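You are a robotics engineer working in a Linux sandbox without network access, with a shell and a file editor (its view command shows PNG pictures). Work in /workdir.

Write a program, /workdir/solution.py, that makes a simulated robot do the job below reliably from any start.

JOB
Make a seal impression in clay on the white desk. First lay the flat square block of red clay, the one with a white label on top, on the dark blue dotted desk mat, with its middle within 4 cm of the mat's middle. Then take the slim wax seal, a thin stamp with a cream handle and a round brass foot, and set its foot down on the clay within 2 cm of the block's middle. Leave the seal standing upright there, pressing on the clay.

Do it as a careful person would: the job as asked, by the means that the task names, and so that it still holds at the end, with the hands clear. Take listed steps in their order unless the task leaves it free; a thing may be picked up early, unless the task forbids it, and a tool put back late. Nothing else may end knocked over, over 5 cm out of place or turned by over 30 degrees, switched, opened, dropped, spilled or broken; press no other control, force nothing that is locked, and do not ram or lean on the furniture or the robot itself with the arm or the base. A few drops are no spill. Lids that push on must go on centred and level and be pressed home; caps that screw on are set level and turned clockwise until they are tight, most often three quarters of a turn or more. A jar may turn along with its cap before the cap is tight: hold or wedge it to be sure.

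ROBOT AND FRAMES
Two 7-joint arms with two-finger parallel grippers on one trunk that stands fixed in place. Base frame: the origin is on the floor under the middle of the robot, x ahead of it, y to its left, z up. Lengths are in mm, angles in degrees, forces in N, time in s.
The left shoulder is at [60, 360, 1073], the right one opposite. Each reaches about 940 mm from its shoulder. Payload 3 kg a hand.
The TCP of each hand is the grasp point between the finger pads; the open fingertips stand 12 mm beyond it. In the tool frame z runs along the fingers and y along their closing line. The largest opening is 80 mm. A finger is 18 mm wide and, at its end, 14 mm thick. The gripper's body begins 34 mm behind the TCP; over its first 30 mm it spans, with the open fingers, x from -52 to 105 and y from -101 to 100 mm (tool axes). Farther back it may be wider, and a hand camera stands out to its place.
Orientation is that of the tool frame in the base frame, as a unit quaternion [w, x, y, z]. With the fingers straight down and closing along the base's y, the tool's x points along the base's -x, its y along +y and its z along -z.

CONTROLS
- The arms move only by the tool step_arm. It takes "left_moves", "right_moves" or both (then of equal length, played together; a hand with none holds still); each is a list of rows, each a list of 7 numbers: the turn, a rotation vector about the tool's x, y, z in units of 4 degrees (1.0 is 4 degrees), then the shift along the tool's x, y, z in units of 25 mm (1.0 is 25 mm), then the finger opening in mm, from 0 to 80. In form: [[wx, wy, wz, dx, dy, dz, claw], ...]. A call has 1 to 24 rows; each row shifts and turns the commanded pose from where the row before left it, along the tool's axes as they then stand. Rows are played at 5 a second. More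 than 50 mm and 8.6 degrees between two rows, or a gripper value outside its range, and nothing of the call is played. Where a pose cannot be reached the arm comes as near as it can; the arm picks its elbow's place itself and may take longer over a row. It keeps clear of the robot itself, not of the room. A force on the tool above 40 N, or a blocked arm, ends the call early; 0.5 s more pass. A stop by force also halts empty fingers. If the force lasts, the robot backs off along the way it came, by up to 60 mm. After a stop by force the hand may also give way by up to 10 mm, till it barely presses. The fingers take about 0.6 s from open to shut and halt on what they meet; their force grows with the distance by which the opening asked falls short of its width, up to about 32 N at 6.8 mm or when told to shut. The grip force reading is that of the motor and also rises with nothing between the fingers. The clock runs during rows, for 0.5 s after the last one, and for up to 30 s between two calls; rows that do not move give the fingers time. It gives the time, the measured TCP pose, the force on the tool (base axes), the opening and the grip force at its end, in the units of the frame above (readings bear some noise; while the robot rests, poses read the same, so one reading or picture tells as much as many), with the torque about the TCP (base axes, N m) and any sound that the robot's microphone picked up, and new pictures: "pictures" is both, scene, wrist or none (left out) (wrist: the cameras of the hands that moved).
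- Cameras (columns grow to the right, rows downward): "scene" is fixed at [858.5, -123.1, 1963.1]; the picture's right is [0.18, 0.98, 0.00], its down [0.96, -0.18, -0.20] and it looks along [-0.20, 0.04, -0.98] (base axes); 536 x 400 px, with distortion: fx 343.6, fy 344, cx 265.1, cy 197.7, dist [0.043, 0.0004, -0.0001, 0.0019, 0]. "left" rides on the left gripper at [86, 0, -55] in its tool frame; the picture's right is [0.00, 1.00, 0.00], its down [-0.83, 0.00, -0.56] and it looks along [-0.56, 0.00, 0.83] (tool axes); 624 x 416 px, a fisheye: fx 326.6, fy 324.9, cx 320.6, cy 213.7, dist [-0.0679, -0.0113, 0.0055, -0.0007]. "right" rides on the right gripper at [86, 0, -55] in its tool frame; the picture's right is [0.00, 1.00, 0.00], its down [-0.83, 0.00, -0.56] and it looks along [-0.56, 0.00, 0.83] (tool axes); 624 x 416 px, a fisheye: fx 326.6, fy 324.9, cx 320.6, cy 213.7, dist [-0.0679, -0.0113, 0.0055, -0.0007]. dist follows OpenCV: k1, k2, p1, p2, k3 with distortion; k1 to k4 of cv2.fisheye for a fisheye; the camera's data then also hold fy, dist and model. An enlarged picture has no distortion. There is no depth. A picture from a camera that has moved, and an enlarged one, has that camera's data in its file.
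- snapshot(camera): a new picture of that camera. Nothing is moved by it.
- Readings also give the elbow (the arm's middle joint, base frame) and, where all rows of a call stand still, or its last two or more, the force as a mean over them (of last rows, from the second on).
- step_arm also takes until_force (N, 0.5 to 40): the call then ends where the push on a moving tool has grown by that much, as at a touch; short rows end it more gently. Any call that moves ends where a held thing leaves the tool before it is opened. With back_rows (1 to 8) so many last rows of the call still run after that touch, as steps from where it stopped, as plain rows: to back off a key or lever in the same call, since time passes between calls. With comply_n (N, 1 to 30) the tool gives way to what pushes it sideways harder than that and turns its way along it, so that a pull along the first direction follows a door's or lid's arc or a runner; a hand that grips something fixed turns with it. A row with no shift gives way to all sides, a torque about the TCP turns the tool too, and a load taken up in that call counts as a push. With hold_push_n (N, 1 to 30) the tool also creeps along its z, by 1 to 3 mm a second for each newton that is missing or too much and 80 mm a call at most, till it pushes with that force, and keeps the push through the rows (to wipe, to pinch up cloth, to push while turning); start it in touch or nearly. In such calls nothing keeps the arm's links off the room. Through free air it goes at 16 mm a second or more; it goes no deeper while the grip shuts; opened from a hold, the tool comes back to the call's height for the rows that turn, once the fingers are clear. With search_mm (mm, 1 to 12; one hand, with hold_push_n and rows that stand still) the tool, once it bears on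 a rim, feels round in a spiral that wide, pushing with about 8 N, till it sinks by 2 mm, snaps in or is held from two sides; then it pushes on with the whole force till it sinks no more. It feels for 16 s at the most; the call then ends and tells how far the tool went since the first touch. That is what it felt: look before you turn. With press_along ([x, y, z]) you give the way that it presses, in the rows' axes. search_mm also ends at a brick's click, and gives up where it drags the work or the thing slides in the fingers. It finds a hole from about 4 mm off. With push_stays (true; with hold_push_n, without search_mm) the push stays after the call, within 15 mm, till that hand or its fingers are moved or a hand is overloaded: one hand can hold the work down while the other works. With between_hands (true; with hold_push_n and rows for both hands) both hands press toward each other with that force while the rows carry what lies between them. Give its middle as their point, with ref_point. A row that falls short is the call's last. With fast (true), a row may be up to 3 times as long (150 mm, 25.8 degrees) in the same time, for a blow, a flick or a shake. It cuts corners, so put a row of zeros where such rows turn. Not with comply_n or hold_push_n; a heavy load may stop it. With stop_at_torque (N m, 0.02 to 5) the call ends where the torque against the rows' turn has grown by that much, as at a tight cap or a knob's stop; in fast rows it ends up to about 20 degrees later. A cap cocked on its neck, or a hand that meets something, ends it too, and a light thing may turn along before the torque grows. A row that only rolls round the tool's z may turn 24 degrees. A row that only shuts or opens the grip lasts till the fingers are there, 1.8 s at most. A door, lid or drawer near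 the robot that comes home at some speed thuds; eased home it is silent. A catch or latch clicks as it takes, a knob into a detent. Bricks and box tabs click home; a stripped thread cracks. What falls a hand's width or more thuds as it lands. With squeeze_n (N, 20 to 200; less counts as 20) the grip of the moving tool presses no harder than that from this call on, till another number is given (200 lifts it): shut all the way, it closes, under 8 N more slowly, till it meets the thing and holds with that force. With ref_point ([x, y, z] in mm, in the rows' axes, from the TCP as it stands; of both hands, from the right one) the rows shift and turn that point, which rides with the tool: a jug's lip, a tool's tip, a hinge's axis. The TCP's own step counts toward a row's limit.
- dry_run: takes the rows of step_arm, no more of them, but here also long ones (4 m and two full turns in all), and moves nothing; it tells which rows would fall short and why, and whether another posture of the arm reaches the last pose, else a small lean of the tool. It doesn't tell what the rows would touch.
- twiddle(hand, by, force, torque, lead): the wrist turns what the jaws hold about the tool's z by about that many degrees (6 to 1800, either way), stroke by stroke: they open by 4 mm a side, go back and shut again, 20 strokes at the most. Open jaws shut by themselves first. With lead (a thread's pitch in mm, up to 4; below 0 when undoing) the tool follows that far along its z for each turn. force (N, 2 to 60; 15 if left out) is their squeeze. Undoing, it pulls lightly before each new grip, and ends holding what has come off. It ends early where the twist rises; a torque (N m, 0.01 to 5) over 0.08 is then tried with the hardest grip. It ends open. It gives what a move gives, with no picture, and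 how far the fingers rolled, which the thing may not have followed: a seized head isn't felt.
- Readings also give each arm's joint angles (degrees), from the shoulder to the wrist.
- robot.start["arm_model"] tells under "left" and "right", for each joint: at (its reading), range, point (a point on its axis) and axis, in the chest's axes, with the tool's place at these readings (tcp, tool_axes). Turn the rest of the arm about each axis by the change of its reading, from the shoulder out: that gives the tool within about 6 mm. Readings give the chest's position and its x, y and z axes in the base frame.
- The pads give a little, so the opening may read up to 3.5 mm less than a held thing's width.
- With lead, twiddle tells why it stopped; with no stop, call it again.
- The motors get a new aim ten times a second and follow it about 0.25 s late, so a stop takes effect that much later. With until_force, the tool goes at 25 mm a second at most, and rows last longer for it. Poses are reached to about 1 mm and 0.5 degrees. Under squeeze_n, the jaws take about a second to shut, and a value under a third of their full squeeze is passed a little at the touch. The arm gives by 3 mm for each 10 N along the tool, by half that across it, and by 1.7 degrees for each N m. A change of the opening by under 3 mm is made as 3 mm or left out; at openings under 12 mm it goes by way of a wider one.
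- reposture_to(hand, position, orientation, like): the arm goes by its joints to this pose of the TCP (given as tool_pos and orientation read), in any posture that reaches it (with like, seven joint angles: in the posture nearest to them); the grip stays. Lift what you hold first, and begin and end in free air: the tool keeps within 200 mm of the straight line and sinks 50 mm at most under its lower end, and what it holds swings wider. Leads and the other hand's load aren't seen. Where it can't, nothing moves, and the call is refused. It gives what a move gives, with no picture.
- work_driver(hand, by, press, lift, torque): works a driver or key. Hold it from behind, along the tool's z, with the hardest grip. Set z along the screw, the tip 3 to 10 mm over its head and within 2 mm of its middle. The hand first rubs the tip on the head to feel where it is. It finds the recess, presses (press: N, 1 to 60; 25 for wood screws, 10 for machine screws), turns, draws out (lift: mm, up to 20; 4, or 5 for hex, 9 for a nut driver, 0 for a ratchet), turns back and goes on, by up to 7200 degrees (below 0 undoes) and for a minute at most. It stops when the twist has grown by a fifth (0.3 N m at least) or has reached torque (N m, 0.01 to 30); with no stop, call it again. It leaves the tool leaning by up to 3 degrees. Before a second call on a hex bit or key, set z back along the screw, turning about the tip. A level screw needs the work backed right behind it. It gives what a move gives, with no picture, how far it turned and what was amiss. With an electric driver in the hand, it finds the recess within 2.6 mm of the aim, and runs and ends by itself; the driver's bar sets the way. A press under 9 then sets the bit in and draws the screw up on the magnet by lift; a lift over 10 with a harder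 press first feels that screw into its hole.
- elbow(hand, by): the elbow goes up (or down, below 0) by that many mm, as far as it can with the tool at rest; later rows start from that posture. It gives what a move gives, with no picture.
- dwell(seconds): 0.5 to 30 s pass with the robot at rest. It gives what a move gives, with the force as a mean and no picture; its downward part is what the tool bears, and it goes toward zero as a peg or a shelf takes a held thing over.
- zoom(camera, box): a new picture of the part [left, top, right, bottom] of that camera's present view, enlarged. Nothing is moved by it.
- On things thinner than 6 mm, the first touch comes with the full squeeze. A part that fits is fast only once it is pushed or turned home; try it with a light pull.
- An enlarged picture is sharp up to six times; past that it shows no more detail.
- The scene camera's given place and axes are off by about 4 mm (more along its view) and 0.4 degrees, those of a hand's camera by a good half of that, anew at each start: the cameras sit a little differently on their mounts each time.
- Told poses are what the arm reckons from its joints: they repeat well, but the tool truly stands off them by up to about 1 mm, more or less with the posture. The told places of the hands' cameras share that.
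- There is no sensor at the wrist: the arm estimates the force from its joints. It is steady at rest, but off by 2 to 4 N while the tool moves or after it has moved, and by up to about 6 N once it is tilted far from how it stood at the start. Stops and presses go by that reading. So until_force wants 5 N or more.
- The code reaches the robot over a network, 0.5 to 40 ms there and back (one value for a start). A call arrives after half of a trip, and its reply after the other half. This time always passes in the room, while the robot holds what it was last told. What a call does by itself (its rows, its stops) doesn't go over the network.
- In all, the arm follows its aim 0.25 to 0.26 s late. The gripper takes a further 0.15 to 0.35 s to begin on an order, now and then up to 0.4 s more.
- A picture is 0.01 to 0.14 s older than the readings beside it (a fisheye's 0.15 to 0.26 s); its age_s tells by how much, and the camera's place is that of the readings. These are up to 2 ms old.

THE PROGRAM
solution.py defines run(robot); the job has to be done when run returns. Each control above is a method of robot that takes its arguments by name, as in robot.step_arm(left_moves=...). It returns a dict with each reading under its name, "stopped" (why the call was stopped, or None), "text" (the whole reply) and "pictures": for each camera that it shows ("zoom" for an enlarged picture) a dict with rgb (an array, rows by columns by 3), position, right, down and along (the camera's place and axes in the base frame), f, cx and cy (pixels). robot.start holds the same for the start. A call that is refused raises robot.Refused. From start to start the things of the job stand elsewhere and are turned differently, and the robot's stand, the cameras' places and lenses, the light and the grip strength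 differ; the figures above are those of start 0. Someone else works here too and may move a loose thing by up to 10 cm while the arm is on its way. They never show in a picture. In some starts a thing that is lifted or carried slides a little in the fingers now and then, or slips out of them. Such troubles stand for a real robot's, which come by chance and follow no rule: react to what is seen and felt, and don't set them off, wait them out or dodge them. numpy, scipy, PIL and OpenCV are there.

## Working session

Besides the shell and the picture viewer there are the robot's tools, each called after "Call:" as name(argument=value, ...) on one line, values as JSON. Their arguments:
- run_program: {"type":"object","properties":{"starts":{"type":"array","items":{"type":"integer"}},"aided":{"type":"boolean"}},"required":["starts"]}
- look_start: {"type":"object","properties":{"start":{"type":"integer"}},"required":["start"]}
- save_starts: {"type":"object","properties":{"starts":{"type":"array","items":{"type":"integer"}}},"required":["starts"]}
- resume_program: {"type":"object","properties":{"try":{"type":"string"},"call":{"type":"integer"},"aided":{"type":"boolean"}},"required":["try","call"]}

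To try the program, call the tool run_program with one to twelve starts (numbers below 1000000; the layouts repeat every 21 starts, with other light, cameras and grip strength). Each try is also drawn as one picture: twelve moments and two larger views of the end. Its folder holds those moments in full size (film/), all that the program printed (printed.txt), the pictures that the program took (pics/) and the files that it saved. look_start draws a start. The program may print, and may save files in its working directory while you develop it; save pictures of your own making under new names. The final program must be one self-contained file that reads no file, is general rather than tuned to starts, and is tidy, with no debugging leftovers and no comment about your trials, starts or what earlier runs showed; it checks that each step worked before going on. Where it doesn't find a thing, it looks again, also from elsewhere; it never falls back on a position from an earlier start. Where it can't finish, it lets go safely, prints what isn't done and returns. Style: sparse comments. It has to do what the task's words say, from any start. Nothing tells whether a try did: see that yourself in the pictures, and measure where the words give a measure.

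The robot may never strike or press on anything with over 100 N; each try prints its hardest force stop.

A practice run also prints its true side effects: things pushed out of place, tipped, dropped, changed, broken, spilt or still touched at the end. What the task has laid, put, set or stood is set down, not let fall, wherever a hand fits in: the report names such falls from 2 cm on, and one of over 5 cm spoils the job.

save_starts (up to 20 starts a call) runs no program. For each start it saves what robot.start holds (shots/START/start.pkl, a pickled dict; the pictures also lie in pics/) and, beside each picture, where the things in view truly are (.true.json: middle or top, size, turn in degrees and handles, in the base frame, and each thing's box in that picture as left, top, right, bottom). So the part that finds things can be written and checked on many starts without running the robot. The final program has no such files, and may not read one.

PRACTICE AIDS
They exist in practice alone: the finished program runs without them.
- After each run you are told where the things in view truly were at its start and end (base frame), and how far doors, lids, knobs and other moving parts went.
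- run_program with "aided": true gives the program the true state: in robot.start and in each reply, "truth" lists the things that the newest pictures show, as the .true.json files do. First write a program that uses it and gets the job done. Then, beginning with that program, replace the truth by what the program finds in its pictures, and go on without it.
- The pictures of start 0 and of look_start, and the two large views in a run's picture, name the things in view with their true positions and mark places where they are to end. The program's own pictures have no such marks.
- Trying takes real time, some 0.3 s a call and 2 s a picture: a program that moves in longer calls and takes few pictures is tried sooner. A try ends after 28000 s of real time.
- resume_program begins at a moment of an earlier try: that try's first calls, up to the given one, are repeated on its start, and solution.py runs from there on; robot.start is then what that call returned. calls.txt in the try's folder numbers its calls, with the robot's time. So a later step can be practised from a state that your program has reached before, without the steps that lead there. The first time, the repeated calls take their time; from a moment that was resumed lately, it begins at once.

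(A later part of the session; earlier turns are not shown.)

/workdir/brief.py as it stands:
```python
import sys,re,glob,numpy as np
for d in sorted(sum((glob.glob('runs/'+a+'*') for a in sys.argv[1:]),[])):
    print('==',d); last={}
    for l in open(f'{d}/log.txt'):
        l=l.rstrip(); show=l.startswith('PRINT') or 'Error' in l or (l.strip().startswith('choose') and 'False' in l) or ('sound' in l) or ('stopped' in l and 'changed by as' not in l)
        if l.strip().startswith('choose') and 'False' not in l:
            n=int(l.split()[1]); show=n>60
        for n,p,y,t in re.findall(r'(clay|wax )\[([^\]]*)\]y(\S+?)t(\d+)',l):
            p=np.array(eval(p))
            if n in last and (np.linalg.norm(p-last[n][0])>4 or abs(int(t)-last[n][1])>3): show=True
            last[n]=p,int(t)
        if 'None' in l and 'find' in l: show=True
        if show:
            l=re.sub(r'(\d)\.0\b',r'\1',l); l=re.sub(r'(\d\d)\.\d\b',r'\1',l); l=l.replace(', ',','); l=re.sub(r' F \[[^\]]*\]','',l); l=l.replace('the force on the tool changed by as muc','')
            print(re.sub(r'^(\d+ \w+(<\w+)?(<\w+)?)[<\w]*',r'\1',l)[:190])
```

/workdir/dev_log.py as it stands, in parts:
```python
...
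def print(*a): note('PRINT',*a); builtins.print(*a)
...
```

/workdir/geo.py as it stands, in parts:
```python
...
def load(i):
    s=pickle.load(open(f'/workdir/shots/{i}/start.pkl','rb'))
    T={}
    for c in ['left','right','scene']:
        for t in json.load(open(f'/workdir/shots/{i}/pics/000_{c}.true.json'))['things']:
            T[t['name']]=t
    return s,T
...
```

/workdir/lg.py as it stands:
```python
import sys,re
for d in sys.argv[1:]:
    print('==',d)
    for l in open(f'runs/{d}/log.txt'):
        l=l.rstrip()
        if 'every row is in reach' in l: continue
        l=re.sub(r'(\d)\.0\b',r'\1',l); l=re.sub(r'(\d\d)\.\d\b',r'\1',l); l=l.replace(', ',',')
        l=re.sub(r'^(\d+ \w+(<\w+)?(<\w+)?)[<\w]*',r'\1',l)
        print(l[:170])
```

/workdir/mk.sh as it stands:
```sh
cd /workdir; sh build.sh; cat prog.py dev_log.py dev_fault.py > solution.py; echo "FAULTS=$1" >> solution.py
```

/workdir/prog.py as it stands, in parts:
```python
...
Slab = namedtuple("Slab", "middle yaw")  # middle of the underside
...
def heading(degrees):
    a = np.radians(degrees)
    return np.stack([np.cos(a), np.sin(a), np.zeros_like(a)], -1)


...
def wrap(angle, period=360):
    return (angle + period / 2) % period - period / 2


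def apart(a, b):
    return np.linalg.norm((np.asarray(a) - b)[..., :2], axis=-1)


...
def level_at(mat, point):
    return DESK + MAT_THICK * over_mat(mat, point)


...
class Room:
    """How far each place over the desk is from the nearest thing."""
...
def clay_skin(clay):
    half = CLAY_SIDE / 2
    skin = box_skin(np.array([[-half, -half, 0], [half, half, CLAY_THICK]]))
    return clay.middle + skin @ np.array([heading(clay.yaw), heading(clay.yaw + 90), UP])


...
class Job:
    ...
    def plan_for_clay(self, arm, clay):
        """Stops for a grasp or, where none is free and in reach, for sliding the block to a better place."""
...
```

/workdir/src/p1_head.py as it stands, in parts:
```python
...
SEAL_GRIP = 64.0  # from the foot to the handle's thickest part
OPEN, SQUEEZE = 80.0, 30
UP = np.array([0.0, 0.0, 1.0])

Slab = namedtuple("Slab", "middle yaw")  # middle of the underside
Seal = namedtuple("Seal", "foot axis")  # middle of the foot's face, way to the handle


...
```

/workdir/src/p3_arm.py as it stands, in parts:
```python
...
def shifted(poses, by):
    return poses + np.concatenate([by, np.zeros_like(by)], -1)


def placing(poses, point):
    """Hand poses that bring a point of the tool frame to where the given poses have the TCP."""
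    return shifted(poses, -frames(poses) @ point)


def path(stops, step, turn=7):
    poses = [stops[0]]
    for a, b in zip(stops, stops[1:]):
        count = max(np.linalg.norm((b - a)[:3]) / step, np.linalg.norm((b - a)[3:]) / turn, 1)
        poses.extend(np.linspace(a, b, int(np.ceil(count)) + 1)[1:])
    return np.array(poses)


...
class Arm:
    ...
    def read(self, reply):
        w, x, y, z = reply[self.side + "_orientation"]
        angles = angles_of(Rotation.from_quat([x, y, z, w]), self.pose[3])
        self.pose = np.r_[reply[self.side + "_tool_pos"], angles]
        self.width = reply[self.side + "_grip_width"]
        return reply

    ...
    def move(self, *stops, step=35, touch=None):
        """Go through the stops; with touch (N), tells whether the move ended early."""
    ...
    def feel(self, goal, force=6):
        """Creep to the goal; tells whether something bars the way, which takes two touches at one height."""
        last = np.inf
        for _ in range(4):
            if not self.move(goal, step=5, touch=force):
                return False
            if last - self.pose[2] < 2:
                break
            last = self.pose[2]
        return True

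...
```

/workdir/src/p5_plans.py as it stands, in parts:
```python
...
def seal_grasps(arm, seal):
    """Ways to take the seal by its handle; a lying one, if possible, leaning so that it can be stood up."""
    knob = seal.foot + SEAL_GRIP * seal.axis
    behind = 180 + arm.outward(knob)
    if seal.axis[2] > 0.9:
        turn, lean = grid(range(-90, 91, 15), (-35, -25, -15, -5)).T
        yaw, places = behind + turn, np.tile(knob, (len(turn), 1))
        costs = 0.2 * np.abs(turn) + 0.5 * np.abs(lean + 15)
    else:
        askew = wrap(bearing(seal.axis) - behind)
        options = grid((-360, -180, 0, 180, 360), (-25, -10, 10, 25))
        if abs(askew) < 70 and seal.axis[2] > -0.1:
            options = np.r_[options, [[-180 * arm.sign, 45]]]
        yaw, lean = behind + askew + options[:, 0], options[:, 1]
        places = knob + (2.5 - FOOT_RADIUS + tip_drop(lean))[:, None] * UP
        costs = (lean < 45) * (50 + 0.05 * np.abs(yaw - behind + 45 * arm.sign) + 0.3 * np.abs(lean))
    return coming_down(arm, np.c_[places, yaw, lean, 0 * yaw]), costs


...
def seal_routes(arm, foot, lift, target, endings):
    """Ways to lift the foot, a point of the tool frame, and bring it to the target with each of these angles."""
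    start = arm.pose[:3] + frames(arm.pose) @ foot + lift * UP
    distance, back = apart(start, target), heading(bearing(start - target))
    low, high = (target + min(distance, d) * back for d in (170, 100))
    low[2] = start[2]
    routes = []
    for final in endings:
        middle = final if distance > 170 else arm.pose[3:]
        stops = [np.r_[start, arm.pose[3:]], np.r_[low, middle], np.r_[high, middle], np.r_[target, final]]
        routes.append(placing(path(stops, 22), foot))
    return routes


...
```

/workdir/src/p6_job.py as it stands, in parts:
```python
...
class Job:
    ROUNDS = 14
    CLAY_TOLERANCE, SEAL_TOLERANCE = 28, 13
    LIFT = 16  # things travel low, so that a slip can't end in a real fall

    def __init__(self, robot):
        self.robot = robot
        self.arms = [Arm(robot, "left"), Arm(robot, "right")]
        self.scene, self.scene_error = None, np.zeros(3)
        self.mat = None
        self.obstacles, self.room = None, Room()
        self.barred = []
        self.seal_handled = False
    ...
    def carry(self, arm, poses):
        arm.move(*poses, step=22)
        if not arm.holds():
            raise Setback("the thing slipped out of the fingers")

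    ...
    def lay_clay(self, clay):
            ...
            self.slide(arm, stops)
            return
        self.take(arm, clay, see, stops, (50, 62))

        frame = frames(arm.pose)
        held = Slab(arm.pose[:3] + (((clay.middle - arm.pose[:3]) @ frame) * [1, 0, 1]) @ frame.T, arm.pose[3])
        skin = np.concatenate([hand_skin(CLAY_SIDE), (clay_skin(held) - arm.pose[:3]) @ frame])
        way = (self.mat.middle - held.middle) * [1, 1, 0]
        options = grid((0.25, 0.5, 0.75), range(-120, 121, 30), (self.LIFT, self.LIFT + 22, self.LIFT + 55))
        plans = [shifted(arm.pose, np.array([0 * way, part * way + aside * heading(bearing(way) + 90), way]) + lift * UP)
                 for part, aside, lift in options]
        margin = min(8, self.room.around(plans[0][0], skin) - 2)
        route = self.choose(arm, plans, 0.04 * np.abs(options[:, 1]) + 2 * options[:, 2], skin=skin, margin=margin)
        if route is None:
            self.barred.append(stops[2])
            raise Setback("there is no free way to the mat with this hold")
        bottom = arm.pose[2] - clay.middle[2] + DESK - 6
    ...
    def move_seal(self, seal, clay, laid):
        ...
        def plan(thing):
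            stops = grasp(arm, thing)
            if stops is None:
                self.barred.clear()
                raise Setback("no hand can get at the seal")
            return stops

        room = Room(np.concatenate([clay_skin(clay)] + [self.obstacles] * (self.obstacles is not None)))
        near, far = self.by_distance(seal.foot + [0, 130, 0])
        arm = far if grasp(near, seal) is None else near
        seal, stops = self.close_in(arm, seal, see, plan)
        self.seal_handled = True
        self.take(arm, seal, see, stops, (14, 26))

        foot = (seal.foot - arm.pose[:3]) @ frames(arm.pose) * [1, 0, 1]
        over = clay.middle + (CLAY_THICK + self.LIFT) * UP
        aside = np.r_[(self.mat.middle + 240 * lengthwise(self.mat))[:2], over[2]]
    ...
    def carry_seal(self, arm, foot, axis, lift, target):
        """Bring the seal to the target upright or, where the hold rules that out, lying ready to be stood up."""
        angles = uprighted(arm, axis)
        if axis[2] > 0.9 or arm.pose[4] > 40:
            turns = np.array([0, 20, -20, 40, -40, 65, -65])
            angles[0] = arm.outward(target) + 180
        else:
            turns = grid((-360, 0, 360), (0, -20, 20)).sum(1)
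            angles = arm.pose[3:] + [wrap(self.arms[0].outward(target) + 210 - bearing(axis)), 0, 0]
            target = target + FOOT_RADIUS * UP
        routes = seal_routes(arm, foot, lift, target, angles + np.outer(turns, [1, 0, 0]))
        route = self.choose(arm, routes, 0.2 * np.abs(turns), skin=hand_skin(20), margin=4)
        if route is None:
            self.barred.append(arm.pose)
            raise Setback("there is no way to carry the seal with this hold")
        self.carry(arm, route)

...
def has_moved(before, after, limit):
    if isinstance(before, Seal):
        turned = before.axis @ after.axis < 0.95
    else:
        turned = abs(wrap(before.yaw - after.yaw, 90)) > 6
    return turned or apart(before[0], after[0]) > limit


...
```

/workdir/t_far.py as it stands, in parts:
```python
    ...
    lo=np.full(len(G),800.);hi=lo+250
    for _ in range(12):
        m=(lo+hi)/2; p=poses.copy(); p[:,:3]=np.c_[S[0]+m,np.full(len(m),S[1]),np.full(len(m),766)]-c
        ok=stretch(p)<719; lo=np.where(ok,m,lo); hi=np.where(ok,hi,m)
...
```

```bash
cd /workdir; python - <<'E'
from geo import *
S=np.array([60,360.])
print([(i,load(i)[1]['wax seal']['centre'][:2],round(np.linalg.norm(np.array(load(i)[1]['wax seal']['centre'][:2])-S))) for i in range(21)])
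E
python lg.py 018_start5 | awk '$1==99{f=1} f' | sed -n 1,40p
```

```text
[(0, [895.0, 421.0], 837), (1, [816.0, 348.0], 756), (2, [548.0, 210.0], 511), (3, [762.0, 349.0], 702), (4, [542.0, 354.0], 482), (5, [583.0, 262.0], 532), (6, [537.0, 265.0], 486), (7, [529.0, 292.0], 474), (8, [606.0, 296.0], 550), (9, [825.0, 261.0], 771), (10, [694.0, 239.0], 645), (11, [889.0, 390.0], 830), (12, [665.0, 304.0], 608), (13, [798.0, 401.0], 739), (14, [599.0, 313.0], 541), (15, [656.0, 291.0], 600), (16, [641.0, 261.0], 589), (17, [875.0, 277.0], 819), (18, [833.0, 312.0], 774), (19, [614.0, 333.0], 555), (20, [736.0, 188.0], 698)]
99 move<close_in<move_seal 157 l [573,114,808] [4.3,45,0.1] F [-1.8,0.6,2.9] w 80  clay[634,-126,761]y-86.0t0 wax [597,30,765]y21.0t90
100 look<close_in<move_seal 158 l [572,114,808] [4.3,45,0.1] F [-1.6,0.4,2.7] w 80  clay[634,-126,761]y-86.0t0 wax [599,17,765]y20.0t90
    find_seal [[613,-21,765],[-0.3,0.9,0]] 0.4
101 move<close_in<move_seal 160 l [532,133,869] [4.3,45,0.1] F [0.9,-0.7,1.8] w 80  clay[634,-126,761]y-86.0t0 wax [599,17,765]y20.0t90
    choose 21 ([593,39,768,109,-10,0],[593,39,768,109,-10,0],99) 0.1
103 move<travel<close_in 165 l [546,68,869] [109,-10,0.2] F [-1.5,0.1,1.7] w 80  clay[634,-126,761]y-86.0t0 wax [599,17,765]y20.0t90
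104 look<close_in<move_seal 165 l [546,68,869] [108,-10,0.2] F [-1.6,0.1,1.8] w 80  clay[634,-126,761]y-86.0t0 wax [599,17,765]y20.0t90
    find_seal [[615,-23,765],[-0.4,0.9,0]] 0.4
    choose 21 ([592,35,768,111,-10,0],[592,35,768,111,-10,0],96) 0.7
106 move<close_in<move_seal 167 l [583,40,806] [111,-9.7,-0.3] F [-0.8,1.7,2.4] w 80  clay[634,-126,761]y-86.0t0 wax [599,17,765]y20.0t90
107 look<close_in<move_seal 168 l [582,40,807] [111,-9.8,-0.3] F [-0.6,1.9,1.9] w 80  clay[634,-126,761]y-86.0t0 wax [599,17,765]y20.0t90
    find_seal [[613,-26,765],[-0.3,1,0]] 0.4
108 move<take<move_seal 170 l [582,39,806] [111,-9.8,0.1] F [-0.1,1,1] w 80  clay[634,-126,761]y-86.0t0 wax [599,17,765]y20.0t90
109 move<feel<take 172 l [590,33,768] [111,-10,0.2] F [-0.6,-0.5,4] w 80  clay[634,-126,761]y-86.0t0 wax [599,17,765]y20.0t90
110 look<take<move_seal 173 l [590,33,767] [111,-10,0.2] F [-1.2,-0.4,3.1] w 80  clay[634,-126,761]y-86.0t0 wax [599,17,765]y20.0t90
    find_seal [[616,-35,765],[-0.3,1,0]] 0.2
PRINT Setback: the thing has moved
111 move<withdraw 175 l [590,33,810] [111,-10,0.2] F [0.8,2.6,2.3] w 80  clay[634,-126,761]y-86.0t0 wax [599,17,765]y20.0t90
112 move<travel<withdraw 179 l [460,380,990] [111,-0.3,-0.4] F [-1,0.6,3.7] w 80  clay[634,-126,761]y-86.0t0 wax [599,17,765]y20.0t90
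113 locate_mat snapshot clay[634,-126,761]y-86.0t0 wax [599,17,765]y20.0t90
    find_mat [[635,-120,750],-0.3] 0.3
    find_clay [[636,-120,753],3.5] 0.2
114 views<search zoom clay[634,-126,761]y-86.0t0 wax [599,17,765]y20.0t90
    find_clay [[636,-120,753],3.7] 0
    find_seal [[616,-13,765],[-0.4,0.9,0]] 0.4
    choose 21 ([593,46,768,110,-10,0],[593,46,768,110,-10,0],108) 0.7
    choose 21 ([593,46,768,110,-10,0],[593,46,768,110,-10,0],108) 0.1
117 move<travel<close_in 183 l [544,74,867] [110,-9.8,0.3] F [-0.6,0.4,1.7] w 80  clay[634,-126,761]y-86.0t0 wax [599,17,765]y20.0t90
118 look<close_in<move_seal 184 l [544,74,867] [110,-9.8,0.3] F [-0.4,0.1,1.4] w 80  clay[634,-126,761]y-86.0t0 wax [599,17,765]y20.0t90
    find_seal [[611,-23,765],[-0.3,1,0]] 0.4
    choose 21 ([591,37,768,108,-10,0],[591,37,768,108,-10,0],100) 0.7
120 move<travel<close_in 186 l [544,66,869] [107,-9.8,-0.2] F [-1.4,-1.8,2.1] w 80  clay[634,-126,761]y-86.0t0 wax [599,17,765]y20.0t90
121 move<close_in<move_seal 187 l [583,42,806] [108,-10,0.3] F [-1.4,-0.6,2.5] w 80  clay[634,-126,761]y-86.0t0 wax [599,17,765]y20.0t90
122 look<close_in<move_seal 188 l [583,42,806] [108,-10,0.1] F [-0.9,0.4,2.9] w 80  clay[634,-126,761]y-86.0t0 wax [599,17,765]y20.0t90
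    find_seal [[612,-21,765],[-0.3,0.9,0]] 0.2
123 move<take<move_seal 189 l [584,44,807] [108,-10,0.1] F [-1,-0.7,1.6] w 80  clay[634,-126,761]y-86.0t0 wax [599,17,765]y20.0t90
124 move<feel<take 192 l [593,38,769] [107,-10,0.2] F [-1.1,-0.4,0.9] w 80  clay[634,-126,761]y-86.0t0 wax [599,17,765]y20.0t90
125 look<take<move_seal 192 l [593,38,769] [107,-10,0.2] F [-1.1,-0.5,0.9] w 80  clay[634,-126,761]y-86.0t0 wax [599,17,765]y20.0t90
    find_seal [[615,-31,765],[-0.3,1,0]] 0.2
PRINT Setback: the thing has moved
```

```bash
cd /workdir; python brief.py 018_start9 | cut -c1-170 | sed -n 8,60p; python lg.py 018_start9 | grep -n "grip<take<move" 
```

```text
31 move<carry<lay_clay 51 r [635,-125,783] [12,22,0.1] w 57  clay[635,-126,774]y108.0t0 wax [825,261,790]y122.0t0
32 move<feel<lay_clay 53 r [637,-125,770] [12,22,0.1] w 57 stopped in row 5 (right hand):  clay[636,-126,761]y107.0t0 wax [825,261,790]y122.0t0
    find_seal None 0
    find_clay None 0.1
56 move<carry<carry_seal 87 l [637,-124,849] [140,-15,-0.2] w 20  clay[636,-126,761]y107.0t0 wax [637,-123,825]y91.0t0
59 move<feel<press 91 l [635,-125,832] [140,-15,-0.2] w 20 stopped in row 6 (left hand): h clay[636,-126,761]y107.0t0 wax [636,-125,809]y91.0t0
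70 move<knock<move_seal 112 l [651,-124,841] [139,0.1,-0.1] w 0  clay[636,-126,761]y107.0t0 wax [671,-152,773]y65.0t103
PRINT fault injected
    find_seal None 0
    choose 9 False 1.1
PRINT Setback: there is no way to carry the seal with this hold
    find_seal None 0
    choose 9 False 1.1
PRINT Setback: there is no way to carry the seal with this hold
    choose 9 False 0.9
PRINT Setback: there is no way to carry the seal with this hold
    find_seal None 0
    find_seal None 0
    find_seal None 0
    find_seal None 0
    find_seal None 0
    find_seal None 0
190 move<carry<carry_seal 263 r [571,-30,788] [189,-24,0.2] w 19  clay[636,-126,761]y107.0t0 wax [593,-26,789]y-87.0t103
191 move<carry<carry_seal 265 r [574,104,788] [189,-24,0.3] w 19  clay[636,-126,761]y107.0t0 wax [596,109,789]y-87.0t103
192 move<feel<withdraw 267 r [574,104,772] [189,-24,0.3] w 19 stopped in row 5 (right hand):  clay[636,-126,761]y107.0t0 wax [597,109,769]y-83.0t97
193 move<feel<withdraw 268 r [574,104,771] [189,-24,0.3] w 19 stopped in row 3 (right hand):  clay[636,-126,761]y107.0t0 wax [597,109,765]y-79.0t91
    find_seal None 0
    find_clay None 0.1
213 move<carry<carry_seal 299 l [645,111,848] [138,-33,2.3] w 19  clay[636,-126,761]y107.0t0 wax [644,110,825]y80.0t12
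214 move<carry<carry_seal 300 l [632,118,849] [156,-45,2.2] w 19  clay[636,-126,761]y107.0t0 wax [637,115,826]y99.0t3
215 move<feel<withdraw 301 l [633,118,837] [156,-45,2] w 19  clay[636,-126,761]y107.0t0 wax [637,115,815]y99.0t3
219 grip<withdraw 305 l [634,117,828] [157,-44,2.4] w 79  clay[636,-126,761]y107.0t0 wax [636,113,793]y99.0t0
    find_seal None 0
    find_clay None 0.1
238 move<carry<carry_seal 330 l [634,-122,848] [139,-14,-0.4] w 20  clay[636,-126,761]y107.0t0 wax [637,-124,825]y82.0t0
241 move<feel<press 334 l [635,-124,832] [139,-15,-0.4] w 20 stopped in row 6 (left hand): h clay[636,-126,761]y107.0t0 wax [637,-126,809]y82.0t0
PRINT Done: the seal stands on the clay.
73:54 grip<take<move_seal 83 l [825,260,813] [172,-15,-0.2] F [-1,-0.9,-1.1] w 20  clay[636,-126,761]y107.0t0 wax [825,261,790]y122.0t0
124:92 grip<take<move_seal 150 r [695,-159,771] [163,-10,-0.1] F [-0.5,-0.8,-0.4] w 21  clay[636,-126,761]y107.0t0 wax [671,-153,773]y65.0t103
154:113 grip<take<move_seal 176 r [695,-160,770] [342,9.9,-0.3] F [1.1,-1.1,2.7] w 21  clay[636,-126,761]y107.0t0 wax [670,-153,773]y64.0t103
186:136 grip<take<move_seal 205 r [695,-160,773] [162,24,0.1] F [-1.2,1.7,1.1] w 20  clay[636,-126,761]y107.0t0 wax [670,-153,773]y64.0t103
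257:188 grip<take<move_seal 258 r [691,-156,772] [344,-24,0.3] F [-0.3,0.6,-0.1] w 19  clay[636,-126,761]y107.0t0 wax [671,-151,773]y67.0t103
289:211 grip<take<move_seal 293 l [575,101,770] [11,45,0.7] F [0.1,-2.1,-4.2] w 19  clay[636,-126,761]y107.0t0 wax [597,108,765]y-77.0t90
323:236 grip<take<move_seal 327 l [634,114,816] [157,-14,0] F [-0.7,0.9,-1.3] w 20  clay[636,-126,761]y107.0t0 wax [636,113,793]y99.0t0
```

```bash
cd /workdir; grep -E "^(21[2-9]|220) " runs/018_start9/log.txt | cut -c1-260; echo; grep -E "^(22[6-9]|23[01]) " runs/018_start5/log.txt | cut -c1-260; grep -E "^(89|9[0-2]) " runs/021_start1/log.txt | cut -c1-260
```

```text
212 reaches<choose<choose<carry_seal<move_seal<move_seal every row is in reach
213 move<carry<carry_seal<move_seal<move_seal 299.0 l [645.0, 111.2, 848.3] [138.1, -33.6, 2.3] F [0.0, -0.2, -2.6] w 19.2  clay[636.0, -126.0, 761.0]y107.0t0 wax [644.0, 110.0, 825.0]y80.0t12 
214 move<carry<carry_seal<move_seal<move_seal 300.1 l [632.7, 118.4, 849.0] [156.9, -45.6, 2.2] F [0.7, -1.8, -4.4] w 19.2  clay[636.0, -126.0, 761.0]y107.0t0 wax [637.0, 115.0, 826.0]y99.0t3 
215 move<feel<withdraw 301.2 l [633.2, 118.2, 837.8] [156.8, -45.1, 2.0] F [1.6, -1.0, -3.1] w 19.2  clay[636.0, -126.0, 761.0]y107.0t0 wax [637.0, 115.0, 815.0]y99.0t3 
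216 move<feel<withdraw 302.1 l [633.4, 118.3, 834.5] [157.2, -44.8, 2.6] F [0.4, -0.6, -4.5] w 19.2  clay[636.0, -126.0, 761.0]y107.0t0 wax [637.0, 115.0, 812.0]y99.0t3 
217 move<feel<withdraw 303.1 l [633.3, 117.9, 831.3] [157.2, -44.8, 2.6] F [0.4, -1.5, -3.6] w 19.2  clay[636.0, -126.0, 761.0]y107.0t0 wax [637.0, 115.0, 808.0]y99.0t4 
218 move<feel<withdraw 304.0 l [634.0, 117.6, 828.4] [157.0, -44.3, 2.4] F [0.3, -1.6, -2.8] w 19.2  clay[636.0, -126.0, 761.0]y107.0t0 wax [638.0, 115.0, 806.0]y99.0t3 
219 grip<withdraw 305.5 l [634.0, 117.6, 828.3] [157.0, -44.3, 2.4] F [0.3, -1.6, -2.1] w 79.5  clay[636.0, -126.0, 761.0]y107.0t0 wax [636.0, 113.0, 793.0]y99.0t0 
220 move<withdraw 306.8 l [634.2, 118.0, 870.0] [157.0, -44.3, 2.4] F [1.7, -2.3, -4.2] w 79.5  clay[636.0, -126.0, 761.0]y107.0t0 wax [636.0, 113.0, 793.0]y99.0t0 

226 move<carry<carry_seal<move_seal<move_seal 330.7 l [643.9, 108.9, 847.8] [131.7, -29.7, -1.3] F [0.7, -2.4, 2.8] w 19.0  clay[634.0, -126.0, 761.0]y-86.0t0 wax [644.0, 110.0, 826.0]y-137.0t15 
227 move<carry<carry_seal<move_seal<move_seal 332.4 l [630.7, 119.5, 849.0] [157.5, -44.6, -1.7] F [0.7, 1.3, 1.0] w 19.0  clay[634.0, -126.0, 761.0]y-86.0t0 wax [636.0, 119.0, 828.0]y-111.0t2 
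228 move<feel<withdraw 334.1 l [631.8, 118.6, 827.1] [157.5, -44.5, -1.6] F [0.1, 0.7, 2.1] w 19.0  clay[634.0, -126.0, 761.0]y-86.0t0 wax [637.0, 118.0, 806.0]y-111.0t2 
229 move<feel<withdraw 335.1 l [632.2, 119.1, 822.8] [157.6, -43.9, -1.6] F [2.0, -0.5, 0.3] w 19.0  clay[634.0, -126.0, 761.0]y-86.0t0 wax [638.0, 118.0, 802.0]y-111.0t2 
230 move<feel<withdraw 336.6 l [633.5, 118.1, 814.7] [157.3, -43.4, -2.1] F [1.0, -0.6, 0.6] w 19.0 stopped in row 5 (left hand): the force on the tool changed by as much clay[634.0, -126.0, 761.0]y-86.0t0 wax [638.0, 118.0, 794.0]y-111.0t3 
231 move<feel<withdraw 337.6 l [633.7, 118.2, 814.7] [157.3, -43.4, -2.1] F [0.4, -0.3, 1.4] w 19.0 stopped in row 2 (left hand): the force on the tool changed by as much clay[634.0, -126.0, 761.0]y-86.0t0 wax [638.0, 118.0, 794.0]y-111.0t3 
89 move<carry<carry_seal<move_seal 189.3 l [689.4, 162.0, 848.9] [146.3, -32.9, -1.4] F [-1.3, -1.7, -1.5] w 18.7  clay[680.0, -76.0, 761.0]y89.0t0 wax [691.0, 161.0, 828.0]y129.0t12 
90 move<carry<carry_seal<move_seal 190.4 l [678.4, 167.2, 848.9] [162.7, -44.6, -1.7] F [-0.8, -2.0, -2.3] w 18.7  clay[680.0, -76.0, 761.0]y89.0t0 wax [684.0, 165.0, 829.0]y146.0t2 
91 move<feel<withdraw 192.8 l [679.2, 167.4, 813.3] [162.7, -44.6, -1.7] F [-0.6, -5.0, -1.4] w 18.7 stopped in row 9 (left hand): the force on the tool changed by as much clay[680.0, -76.0, 761.0]y89.0t0 wax [685.0, 165.0, 793.0]y146.0t1 
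92 move<feel<withdraw 193.8 l [679.2, 167.5, 813.1] [162.8, -44.8, -1.6] F [-0.3, -4.6, -0.8] w 18.7 stopped in row 2 (left hand): the force on the tool changed by as much clay[680.0, -76.0, 761.0]y89.0t0 wax [685.0, 165.0, 793.0]y146.0t1 
```

```bash
cd /workdir; python - <<'E'
def sub(p,a,b):
    s=open(p).read(); assert s.count(a)==1,(p,a,s.count(a)); open(p,'w').write(s.replace(a,b))
sub('src/p6_job.py',"""        turned = before.axis @ after.axis < 0.95
""","""        turned = before.axis @ after.axis < 0.95
        limit *= 1 if before.upright else 2.5
""")
sub('src/p1_head.py','''Seal = namedtuple("Seal", "foot axis")  # middle of the foot's face, way to the handle
''','''

class Seal(namedtuple("Seal", "foot axis")):
    """The middle of the foot's face and the way from there to the handle."""

    @property
    def upright(self):
        return self.axis[2] > 0.9
''')
s=open('src/p6_job.py').read().replace("seal.axis[2] > 0.9","seal.upright"); open('src/p6_job.py','w').write(s)
sub('src/p5_plans.py',"if seal.axis[2] > 0.9:","if seal.upright:")
sub('src/p5_plans.py',"(-35, -25, -15, -5)","range(-45, 0, 10)")
sub('src/p5_plans.py',"""        routes.append(placing(path(stops, 22), foot))
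""","""        landing = shifted(stops[-1], -2 * LIFT * UP)
        routes.append(placing(np.r_[path(stops, 22), [landing]], foot))
""")
sub('src/p5_plans.py','''"""Ways to lift the foot, a point of the tool frame, and bring it to the target with each of these angles."""''',
 '''"""Ways for the foot, a point of the tool frame, to the target and down from it, one for each ending's angles."""''')
sub('src/p6_job.py',"""no way to carry the seal with this hold")
        self.carry(arm, route)""","""no way to carry the seal with this hold")
        self.carry(arm, route[:-1])""")
sub('src/p6_job.py',"""    LIFT = 16  # things travel low, so that a slip can't end in a real fall
""","")
s=open('src/p6_job.py').read().replace("self.LIFT","LIFT").replace("ROUNDS = 14","ROUNDS = 20").replace("[0, 130, 0]","[0, 250, 0]"); open('src/p6_job.py','w').write(s)
sub('src/p1_head.py',"OPEN, SQUEEZE = 80.0, 30\n","OPEN, SQUEEZE = 80.0, 30\nLIFT = 16  # things travel low, so that a slip can't end in a real fall\n")
sub('src/p3_arm.py',"for _ in range(4):\n            if not self.move(goal","for _ in range(12):\n            if not self.move(goal")
E
sh mk.sh "{816:('topple_start',20),583:('topple_end',90),825:('topple_end',0)}"
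```

```text
(no output)
```

Call:
run_program(starts=[1,5,9], aided=true)

```text
start 1: the program ran to its end; ended at 191 s after 120 calls; force stops 0; side effects: none; picture: runs/022_start1/film.png
truly, at the start (base frame, mm): clay block middle [917.0, -340.0, 758.0], turned 90.0 degrees; dotted desk mat middle [683.0, -75.0, 751.0], turned 180.0 degrees; wax seal middle [816.0, 348.0, 790.0], turned -174.0 degrees; note pad middle [670.0, -460.0, 774.0], turned 171.0 degrees; order pad middle [690.0, -468.0, 766.0], turned -176.0 degrees; spiral sketchbook middle [685.0, -470.0, 756.0], turned 177.0 degrees; staple box middle [920.0, -70.0, 794.0], turned 180.0 degrees; binder clip middle [983.0, 111.0, 756.0], turned -157.0 degrees; binder clip middle [985.0, 81.0, 756.0], turned 158.0 degrees; stapler arm middle [983.0, -16.0, 792.0], turned to -0.0 degrees (shut 0.0, open 6.0)
truly, at the end (base frame, mm): clay block middle [680.0, -78.0, 761.0], turned 90.0 degrees; dotted desk mat middle [683.0, -75.0, 751.0], turned 180.0 degrees; wax seal middle [681.0, -78.0, 809.0], turned 163.0 degrees; note pad middle [670.0, -460.0, 774.0], turned 171.0 degrees; order pad middle [690.0, -468.0, 766.0], turned -176.0 degrees; spiral sketchbook middle [685.0, -470.0, 756.0], turned 177.0 degrees; spiral diary middle [680.0, -700.0, 775.0], turned 176.0 degrees; fineliner middle [689.0, -705.0, 791.0], turned -177.0 degrees; pen case lid middle [690.0, -719.0, 805.0], turned to -0.0 degrees (shut 0.0, open 110.0)
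truly, parts that move: stapler arm turns from 0 (shut) to 6 (open) degrees: -0 at the start, -0 to -0 on the way, -0 at the end; clip case lid turns from 0 (shut) to 110 (open) degrees: -0 at the start, -0 to -0 on the way, -0 at the end; pen case lid turns from 0 (shut) to 110 (open) degrees: -0 at the start, -0 to -0 on the way, -0 at the end; desk lamp power button slides from 0 (shut) to 2 (open) mm: -0 at the start, -0 to -0 on the way, -0 at the end
Done: the seal stands on the clay.

start 5: the program ran to its end; ended at 252 s after 167 calls; force stops 0; side effects: none; picture: runs/022_start5/film.png
truly, at the start (base frame, mm): clay block middle [923.0, -395.0, 758.0], turned -85.0 degrees; dotted desk mat middle [633.0, -125.0, 751.0], turned 180.0 degrees; wax seal middle [583.0, 262.0, 790.0], turned -9.0 degrees; painted stone middle [185.0, -972.0, 769.0], turned 180.0 degrees; pen case lid middle [640.0, -770.0, 805.0], turned to -0.0 degrees (shut 0.0, open 110.0); spiral diary middle [630.0, -750.0, 775.0], turned 176.0 degrees; fineliner middle [639.0, -755.0, 791.0], turned -177.0 degrees; fineliner middle [640.0, -770.0, 791.0], turned -177.0 degrees; pen case middle [640.0, -770.0, 793.0], turned -177.0 degrees; fineliner middle [640.0, -785.0, 791.0], turned -177.0 degrees; card folder middle [640.0, -750.0, 758.0], turned -178.0 degrees; sliding window middle [496.0, -1037.0, 1087.0], slid to 0.0 (shut 0.0, open 450.0); note pad middle [620.0, -510.0, 774.0], turned 171.0 degrees; spiral sketchbook middle [635.0, -520.0, 756.0], turned 177.0 degrees; order pad middle [640.0, -518.0, 766.0], turned -176.0 degrees
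truly, at the end (base frame, mm): clay block middle [635.0, -119.0, 761.0], turned -84.0 degrees; dotted desk mat middle [633.0, -125.0, 751.0], turned 180.0 degrees; wax seal middle [635.0, -120.0, 809.0], turned 156.0 degrees; note pad middle [620.0, -510.0, 774.0], turned 171.0 degrees; order pad middle [640.0, -518.0, 766.0], turned -176.0 degrees; spiral sketchbook middle [635.0, -520.0, 756.0], turned 177.0 degrees
truly, parts that move: pen case lid turns from 0 (shut) to 110 (open) degrees: -0 at the start, -0 to -0 on the way, -0 at the end; sliding window slides from 0 (shut) to 450 (open) mm: 0 at the start, 0 to 0 on the way, 0 at the end; stapler arm turns from 0 (shut) to 6 (open) degrees: -0 at the start, -0 to -0 on the way, -0 at the end; clip case lid turns from 0 (shut) to 110 (open) degrees: -0 at the start, -0 to -0 on the way, -0 at the end
Done: the seal stands on the clay.

start 9: the program ran to its end; ended at 221 s after 142 calls; force stops 0; side effects: none; picture: runs/022_start9/film.png
truly, at the start (base frame, mm): clay block middle [840.0, -388.0, 758.0], turned 109.0 degrees; dotted desk mat middle [633.0, -125.0, 751.0], turned 180.0 degrees; wax seal middle [825.0, 261.0, 790.0], turned 122.0 degrees; note pad middle [620.0, -510.0, 774.0], turned 171.0 degrees; order pad middle [640.0, -518.0, 766.0], turned -176.0 degrees; spiral sketchbook middle [635.0, -520.0, 756.0], turned 177.0 degrees
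truly, at the end (base frame, mm): clay block middle [635.0, -126.0, 761.0], turned 109.0 degrees; dotted desk mat middle [633.0, -125.0, 751.0], turned 180.0 degrees; wax seal middle [634.0, -125.0, 809.0], turned 48.0 degrees; note pad middle [620.0, -510.0, 774.0], turned 171.0 degrees; order pad middle [640.0, -518.0, 766.0], turned -176.0 degrees; spiral sketchbook middle [635.0, -520.0, 756.0], turned 177.0 degrees
truly, parts that move: pen case lid turns from 0 (shut) to 110 (open) degrees: -0 at the start, -0 to -0 on the way, -0 at the end; stapler arm turns from 0 (shut) to 6 (open) degrees: -0 at the start, -0 to -0 on the way, -0 at the end; clip case lid turns from 0 (shut) to 110 (open) degrees: -0 at the start, -0 to -0 on the way, -0 at the end
Done: the seal stands on the clay.
```

```bash
cd /workdir; python brief.py 022 | grep -v "find_seal None" | cut -c1-150
```

```text
== runs/022_start1
4 move<knock<prepare 11 l [829,353,824] [179,0.3,0.1] w 0  clay[917,-340,758]y90.0t0 wax [864,364,762]y-60.0t91
PRINT fault injected
    choose 693 ([918,-338,768,359,22,0],[918,-338,768,359,22,0],38) 6.5
    choose 693 ([918,-338,768,360,22,0],[918,-338,768,360,22,0],37) 0.5
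25 move<close_in<lay_clay 53 r [909,-338,805] [0.1,22,-0.1] w 79  clay[956,-400,758]y91.0t0 wax [865,362,762]y-63.0t90
    choose 693 ([945,-398,768,360,38,0],[945,-398,768,360,38,0],22) 0.1
    choose 693 ([944,-398,768,360,38,0],[944,-398,768,360,38,0],22) 0.5
    choose 81 ([667,-77,785,360,37,-0.1],[667,-77,785,360,37,-0.1],23) 0.3
39 move<carry<lay_clay 73 r [668,-78,786] [0.8,37,-0.1] w 55  clay[680,-78,776]y90.0t0 wax [865,362,762]y-63.0t90
40 move<feel<lay_clay 74 r [668,-77,771] [0.8,37,-0.1] w 55 stopped in row 5 (right hand):  clay[680,-77,761]y90.0t0 wax [865,362,762]y-63.0t90
64 move<carry<carry_seal 111 l [756,255,801] [52,-9.7,-0.2] w 20  clay[680,-78,761]y90.0t0 wax [770,274,797]y144.0t90
65 move<carry<carry_seal 114 l [631,133,800] [30,-9.8,-0] w 20  clay[680,-78,761]y90.0t0 wax [651,146,797]y123.0t90
66 move<feel<withdraw 117 l [631,133,768] [30,-9.8,-0] w 20 stopped in row 8 (left hand): h clay[680,-78,761]y90.0t0 wax [650,145,765]y124.0t90
86 move<carry<carry_seal 145 l [690,162,849] [145,-32,-0.4] w 19  clay[680,-78,761]y90.0t0 wax [692,161,827]y164.0t12
87 move<carry<carry_seal 146 l [678,168,848] [162,-44,-0.7] w 19  clay[680,-78,761]y90.0t0 wax [685,166,828]y-179.0t1
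88 move<feel<withdraw 148 l [678,168,814] [162,-44,-0.7] w 19 stopped in row 9 (left hand): h clay[680,-78,761]y90.0t0 wax [685,165,793]y-180.0t1
    choose 65 ([683,167,817,162,-15,0],[683,167,817,162,-15,0],138) 0.7
    choose 65 ([683,167,817,162,-15,0],[683,167,817,162,-15,0],138) 0.1
    choose 65 ([683,168,817,162,-15,0],[683,168,817,162,-15,0],139) 0.6
108 move<carry<carry_seal 175 l [681,-72,850] [145,-15,-0.1] w 21  clay[680,-78,761]y90.0t0 wax [683,-75,827]y163.0t1
111 move<feel<press 179 l [679,-74,832] [145,-15,-0.1] w 20 stopped in row 6 (left hand): h clay[680,-78,761]y90.0t0 wax [681,-77,809]y163.0t1
PRINT Done: the seal stands on the clay.
== runs/022_start5
    choose 693 ([923,-392,768,364,26,0],[923,-392,768,364,26,0],40) 5.9
    choose 693 ([923,-391,768,364,26,0],[923,-391,768,364,26,0],40) 0.6
18 move<close_in<lay_clay 37 r [913,-392,806] [4.6,25,0.2] w 80  clay[979,-409,758]y-85.0t0 wax [583,262,790]y-9.0t0
    choose 693 False 0
    choose 1540 ([952,-358,787,369,48,12],[847,-358,787,369,48,12],19) 0.9
    choose 693 False 0
    choose 1540 ([951,-359,787,369,48,12],[846,-359,787,369,48,12],18) 1.1
30 move<slide<lay_clay 54 r [846,-358,786] [9.6,48,11] w 80  clay[876,-409,758]y-86.0t0 wax [583,262,790]y-9.0t0
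    choose 693 ([875,-405,768,363,22,0],[875,-405,768,363,22,0],36) 0.6
    choose 693 ([876,-406,768,364,22,0],[876,-406,768,364,22,0],37) 0.5
    choose 81 ([635,-120,784,364,22,-0.4],[635,-120,784,364,22,-0.4],34) 0.2
45 move<carry<lay_clay 77 r [635,-119,785] [4.6,22,-0.4] w 55  clay[635,-120,775]y-84.0t0 wax [583,262,790]y-9.0t0
46 move<feel<lay_clay 79 r [634,-119,771] [4.6,22,-0.3] w 55 stopped in row 5 (right hand):  clay[635,-119,761]y-84.0t0 wax [583,262,790]y-9.0t0
    choose 65 ([588,267,814,170,-15,0],[588,267,814,170,-15,0],264) 0.7
    choose 65 ([588,267,814,170,-15,0],[588,267,814,170,-15,0],264) 0.1
    choose 65 ([581,264,814,169,-15,0],[581,264,814,169,-15,0],262) 0.6
70 move<carry<carry_seal 111 l [635,-113,849] [140,-15,-0.3] w 20  clay[635,-119,761]y-84.0t0 wax [638,-117,826]y-38.0t3
73 move<feel<press 115 l [634,-115,833] [140,-15,-0.4] w 19 stopped in row 6 (left hand): h clay[635,-119,761]y-84.0t0 wax [637,-119,809]y-38.0t2
84 move<knock<move_seal 134 l [634,-103,843] [140,0.1,0.3] w 0  clay[635,-119,761]y-84.0t0 wax [608,-82,773]y71.0t103
PRINT fault injected
104 move<carry<carry_seal 167 l [574,112,785] [186,-9.7,-0.3] w 16  clay[635,-119,761]y-84.0t0 wax [587,113,789]y114.0t102
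105 move<feel<withdraw 169 l [575,111,768] [186,-9.8,-0.4] w 16 stopped in row 6 (left hand): h clay[635,-119,761]y-84.0t0 wax [589,112,768]y99.0t93
127 move<carry<carry_seal 201 l [644,103,845] [122,-24,0.3] w 19  clay[635,-119,761]y-84.0t0 wax [643,105,825]y139.0t21
128 move<carry<carry_seal 203 l [630,122,848] [157,-45,0.3] w 19  clay[635,-119,761]y-84.0t0 wax [636,120,828]y173.0t2
129 move<feel<withdraw 204 l [631,122,840] [157,-45,0.4] w 19  clay[635,-119,761]y-84.0t0 wax [637,120,820]y173.0t2
130 move<feel<withdraw 205 l [631,121,836] [157,-44,0.4] w 19  clay[635,-119,761]y-84.0t0 wax [637,119,816]y173.0t2
134 move<feel<withdraw 210 l [634,120,814] [157,-43,0.4] w 18 stopped in row 7 (left hand): h clay[635,-119,761]y-84.0t0 wax [639,119,794]y173.0t3
    choose 65 ([643,122,817,157,-15,0],[643,122,817,157,-15,0],138) 0.7
    choose 65 ([643,122,817,157,-15,0],[643,122,817,157,-15,0],138) 0.1
    choose 65 ([637,121,817,157,-15,0],[637,121,817,157,-15,0],137) 0.4
155 move<carry<carry_seal 236 l [638,-112,848] [141,-14,-0.2] w 20  clay[635,-119,761]y-84.0t0 wax [639,-114,825]y156.0t3
157 move<carry<press 238 l [635,-116,848] [141,-14,-0] w 20  clay[635,-119,761]y-84.0t0 wax [636,-118,825]y156.0t3
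158 move<feel<press 240 l [635,-117,833] [141,-14,-0] w 20 stopped in row 6 (left hand): h clay[635,-119,761]y-84.0t0 wax [636,-119,809]y156.0t2
PRINT Done: the seal stands on the clay.
== runs/022_start9
    choose 693 ([841,-386,768,378,22,0],[841,-386,768,378,22,0],19) 6.5
    choose 693 ([840,-387,768,378,22,0],[840,-387,768,378,22,0],19) 0.4
    choose 81 ([634,-126,783,378,22,-0.2],[634,-126,783,378,22,-0.2],30) 0.3
25 move<carry<lay_clay 45 r [633,-126,784] [18,21,0] w 55  clay[634,-127,775]y109.0t0 wax [825,261,790]y122.0t0
26 move<feel<lay_clay 47 r [634,-126,770] [18,21,0] w 55 stopped in row 5 (right hand):  clay[634,-126,761]y109.0t0 wax [825,261,790]y122.0t0
    find_clay None 0
    choose 65 ([826,265,814,173,-15,0],[826,265,814,173,-15,0],93) 0.7
    choose 65 ([826,265,814,173,-15,0],[826,265,814,173,-15,0],93) 0.1
    choose 65 ([825,259,814,172,-15,0],[825,259,814,172,-15,0],89) 0.7
50 move<carry<carry_seal 82 l [633,-122,847] [139,-14,-0.2] w 20  clay[634,-126,761]y108.0t0 wax [633,-121,823]y89.0t0
52 move<carry<press 84 l [634,-126,846] [139,-14,-0.2] w 20  clay[634,-126,761]y108.0t0 wax [634,-126,823]y89.0t0
53 move<feel<press 86 l [634,-126,833] [139,-14,-0.2] w 20 stopped in row 6 (left hand): h clay[634,-126,761]y108.0t0 wax [634,-126,809]y89.0t0
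64 move<knock<move_seal 106 l [649,-125,842] [139,-0,0.1] w 0  clay[635,-126,761]y109.0t0 wax [679,-128,773]y87.0t103
PRINT fault injected
84 move<carry<carry_seal 140 l [582,-80,789] [19,-10,0.3] w 21  clay[635,-126,761]y109.0t0 wax [605,-72,791]y-71.0t103
85 move<carry<carry_seal 143 l [574,108,785] [5.6,-10,0.6] w 21  clay[635,-126,761]y109.0t0 wax [599,111,788]y-85.0t102
86 move<feel<withdraw 145 l [575,107,770] [5.6,-9.9,0.5] w 21 stopped in row 5 (left hand): h clay[635,-126,761]y109.0t0 wax [600,110,767]y-85.0t94
87 move<feel<withdraw 146 l [575,107,769] [5.6,-9.9,0.5] w 21 stopped in row 2 (left hand): h clay[635,-126,761]y109.0t0 wax [600,111,765]y-85.0t90
    find_clay None 0
107 move<carry<carry_seal 174 l [648,100,846] [121,-24,0.9] w 19  clay[635,-126,761]y109.0t0 wax [647,102,823]y31.0t21
108 move<carry<carry_seal 175 l [632,117,849] [156,-45,1] w 19  clay[635,-126,761]y109.0t0 wax [638,115,827]y66.0t1
109 move<feel<withdraw 178 l [632,117,815] [156,-45,1.1] w 19 stopped in row 9 (left hand): h clay[635,-126,761]y109.0t0 wax [638,115,793]y66.0t0
    find_clay None 0
    choose 65 ([639,120,817,157,-15,0],[639,120,817,157,-15,0],144) 0.7
    choose 65 ([639,120,817,157,-15,0],[639,120,817,157,-15,0],144) 0.1
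    choose 65 ([637,113,817,156,-15,0],[637,113,817,156,-15,0],140) 0.9
130 move<carry<carry_seal 205 l [634,-122,849] [139,-15,0.1] w 21  clay[635,-126,761]y109.0t0 wax [636,-122,825]y49.0t1
133 move<feel<press 209 l [634,-125,833] [139,-15,0.2] w 21 stopped in row 6 (left hand): h clay[635,-126,761]y109.0t0 wax [634,-125,809]y48.0t1
PRINT Done: the seal stands on the clay.
```

```bash
cd /workdir; nproc; cat > t_cover.py <<'E'
import pickle,sys,numpy as np,prog as P
from prog import *
from geo import load
from multiprocessing import Pool
clouds=[]
import glob
for f in sorted(glob.glob('runs/02[2-9]*/keep.pkl')+glob.glob('runs/01[5-8]*/keep.pkl')):
    K,ob,mat=pickle.load(open(f,'rb'))
    if ob is not None: clouds.append((f,ob,mat))
class R:
    def __init__(s,st): s.start=st
def one(i):
    st,T=load(i); rng=np.random.default_rng(i); m=np.array(T['dotted desk mat']['centre']); c=np.array(T['clay block']['centre'])
    f,ob,mat=clouds[i%len(clouds)]; ob=ob+(m-mat[0])*[1,1,0]
    job=Job(R(st)); job.mat=Slab(np.r_[m[:2],750.],0.); job.room=Room(ob); arm=job.arms[1]; arm.reaches=lambda s:True
    out=[]
    while len(out)<14:
        d=rng.uniform(50,100)*heading(rng.uniform(0,360)); p=np.r_[c[:2],750.]+d; clay=Slab(p,wrap(T['clay block']['yaw'],90.))
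        sk=clay_skin(clay); rel=sk-m
        if (np.hypot(rel[:,0]-344,rel[:,1]+485)<66).any() or ((rel[:,0]<146)&(rel[:,1]<-292)).any() or ((rel[:,0]>208)&(rel[:,1]>-79)).any() or (np.hypot(rel[:,0]-300,rel[:,1]+640)<70).any(): continue
        p[2]=level_at(job.mat,p); seq=''
        for _ in range(4):
            try: s=job.plan_for_clay(arm,clay)
            except Setback: seq+='X'; break
            if len(s)==3: seq+='g'; break
            seq+='s'; clay=Slab(clay.middle+(s[3]-s[2])[:3],clay.yaw)
        out.append((i,(p-m)[:2].round().tolist(),round(apart(p,arm.shoulder)),round(clay.yaw),seq))
    return out
if __name__=='__main__':
    res=sum(Pool(4).map(one,range(21)),[])
    from collections import Counter; print(Counter(r[-1] for r in res))
    for r in res:
        if r[-1][-1]!='g': print(r)
E
time python t_cover.py
```

```text
2
Counter({'g': 241, 'sg': 48, 'X': 5})
(3, [377.0, -321.0], 950, 9, 'X')
(5, [376.0, -233.0], 949, 5, 'X')
(13, [369.0, -347.0], 942, -17, 'X')
(18, [390.0, -332.0], 964, 39, 'X')
(18, [383.0, -343.0], 958, 39, 'X')
real	0m42.860s
user	1m8.484s
sys	0m3.468s
```

```bash
cd /workdir; cat build.sh; python -m pyflakes prog.py; python -m pycodestyle --max-line-length=120 prog.py | head; awk 'length>118{print FILENAME": "FNR": "length}' src/*.py; python - <<'E'
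import ast,re
s=open('prog.py').read(); t=ast.parse(s)
names=[n.name for n in ast.walk(t) if isinstance(n,(ast.FunctionDef,ast.ClassDef))]+[x.id for n in ast.walk(t) if isinstance(n,ast.Assign) for tg in n.targets for x in ast.walk(tg) if isinstance(x,ast.Name)]+[a.name for n in t.body if isinstance(n,(ast.Import,ast.ImportFrom)) for a in n.names]
print([n for n in set(names) if len(re.findall(r'\b'+n+r'\b',s))<2])
print([m.start() for m in re.finditer(r'\n{4,}',s)])
E
```

```text
cd /workdir; cat src/p*.py > prog.py
src/p6_job.py: 241: 121
src/p6_job.py: 269: 120
['run', 'tuple', 'numpy']
[]
python3.13: No module named pyflakes
python3.13: No module named pycodestyle
```

```bash
cd /workdir; sh build.sh; cat prog.py dev_log.py > solution.py
```

```text
(no output)
```

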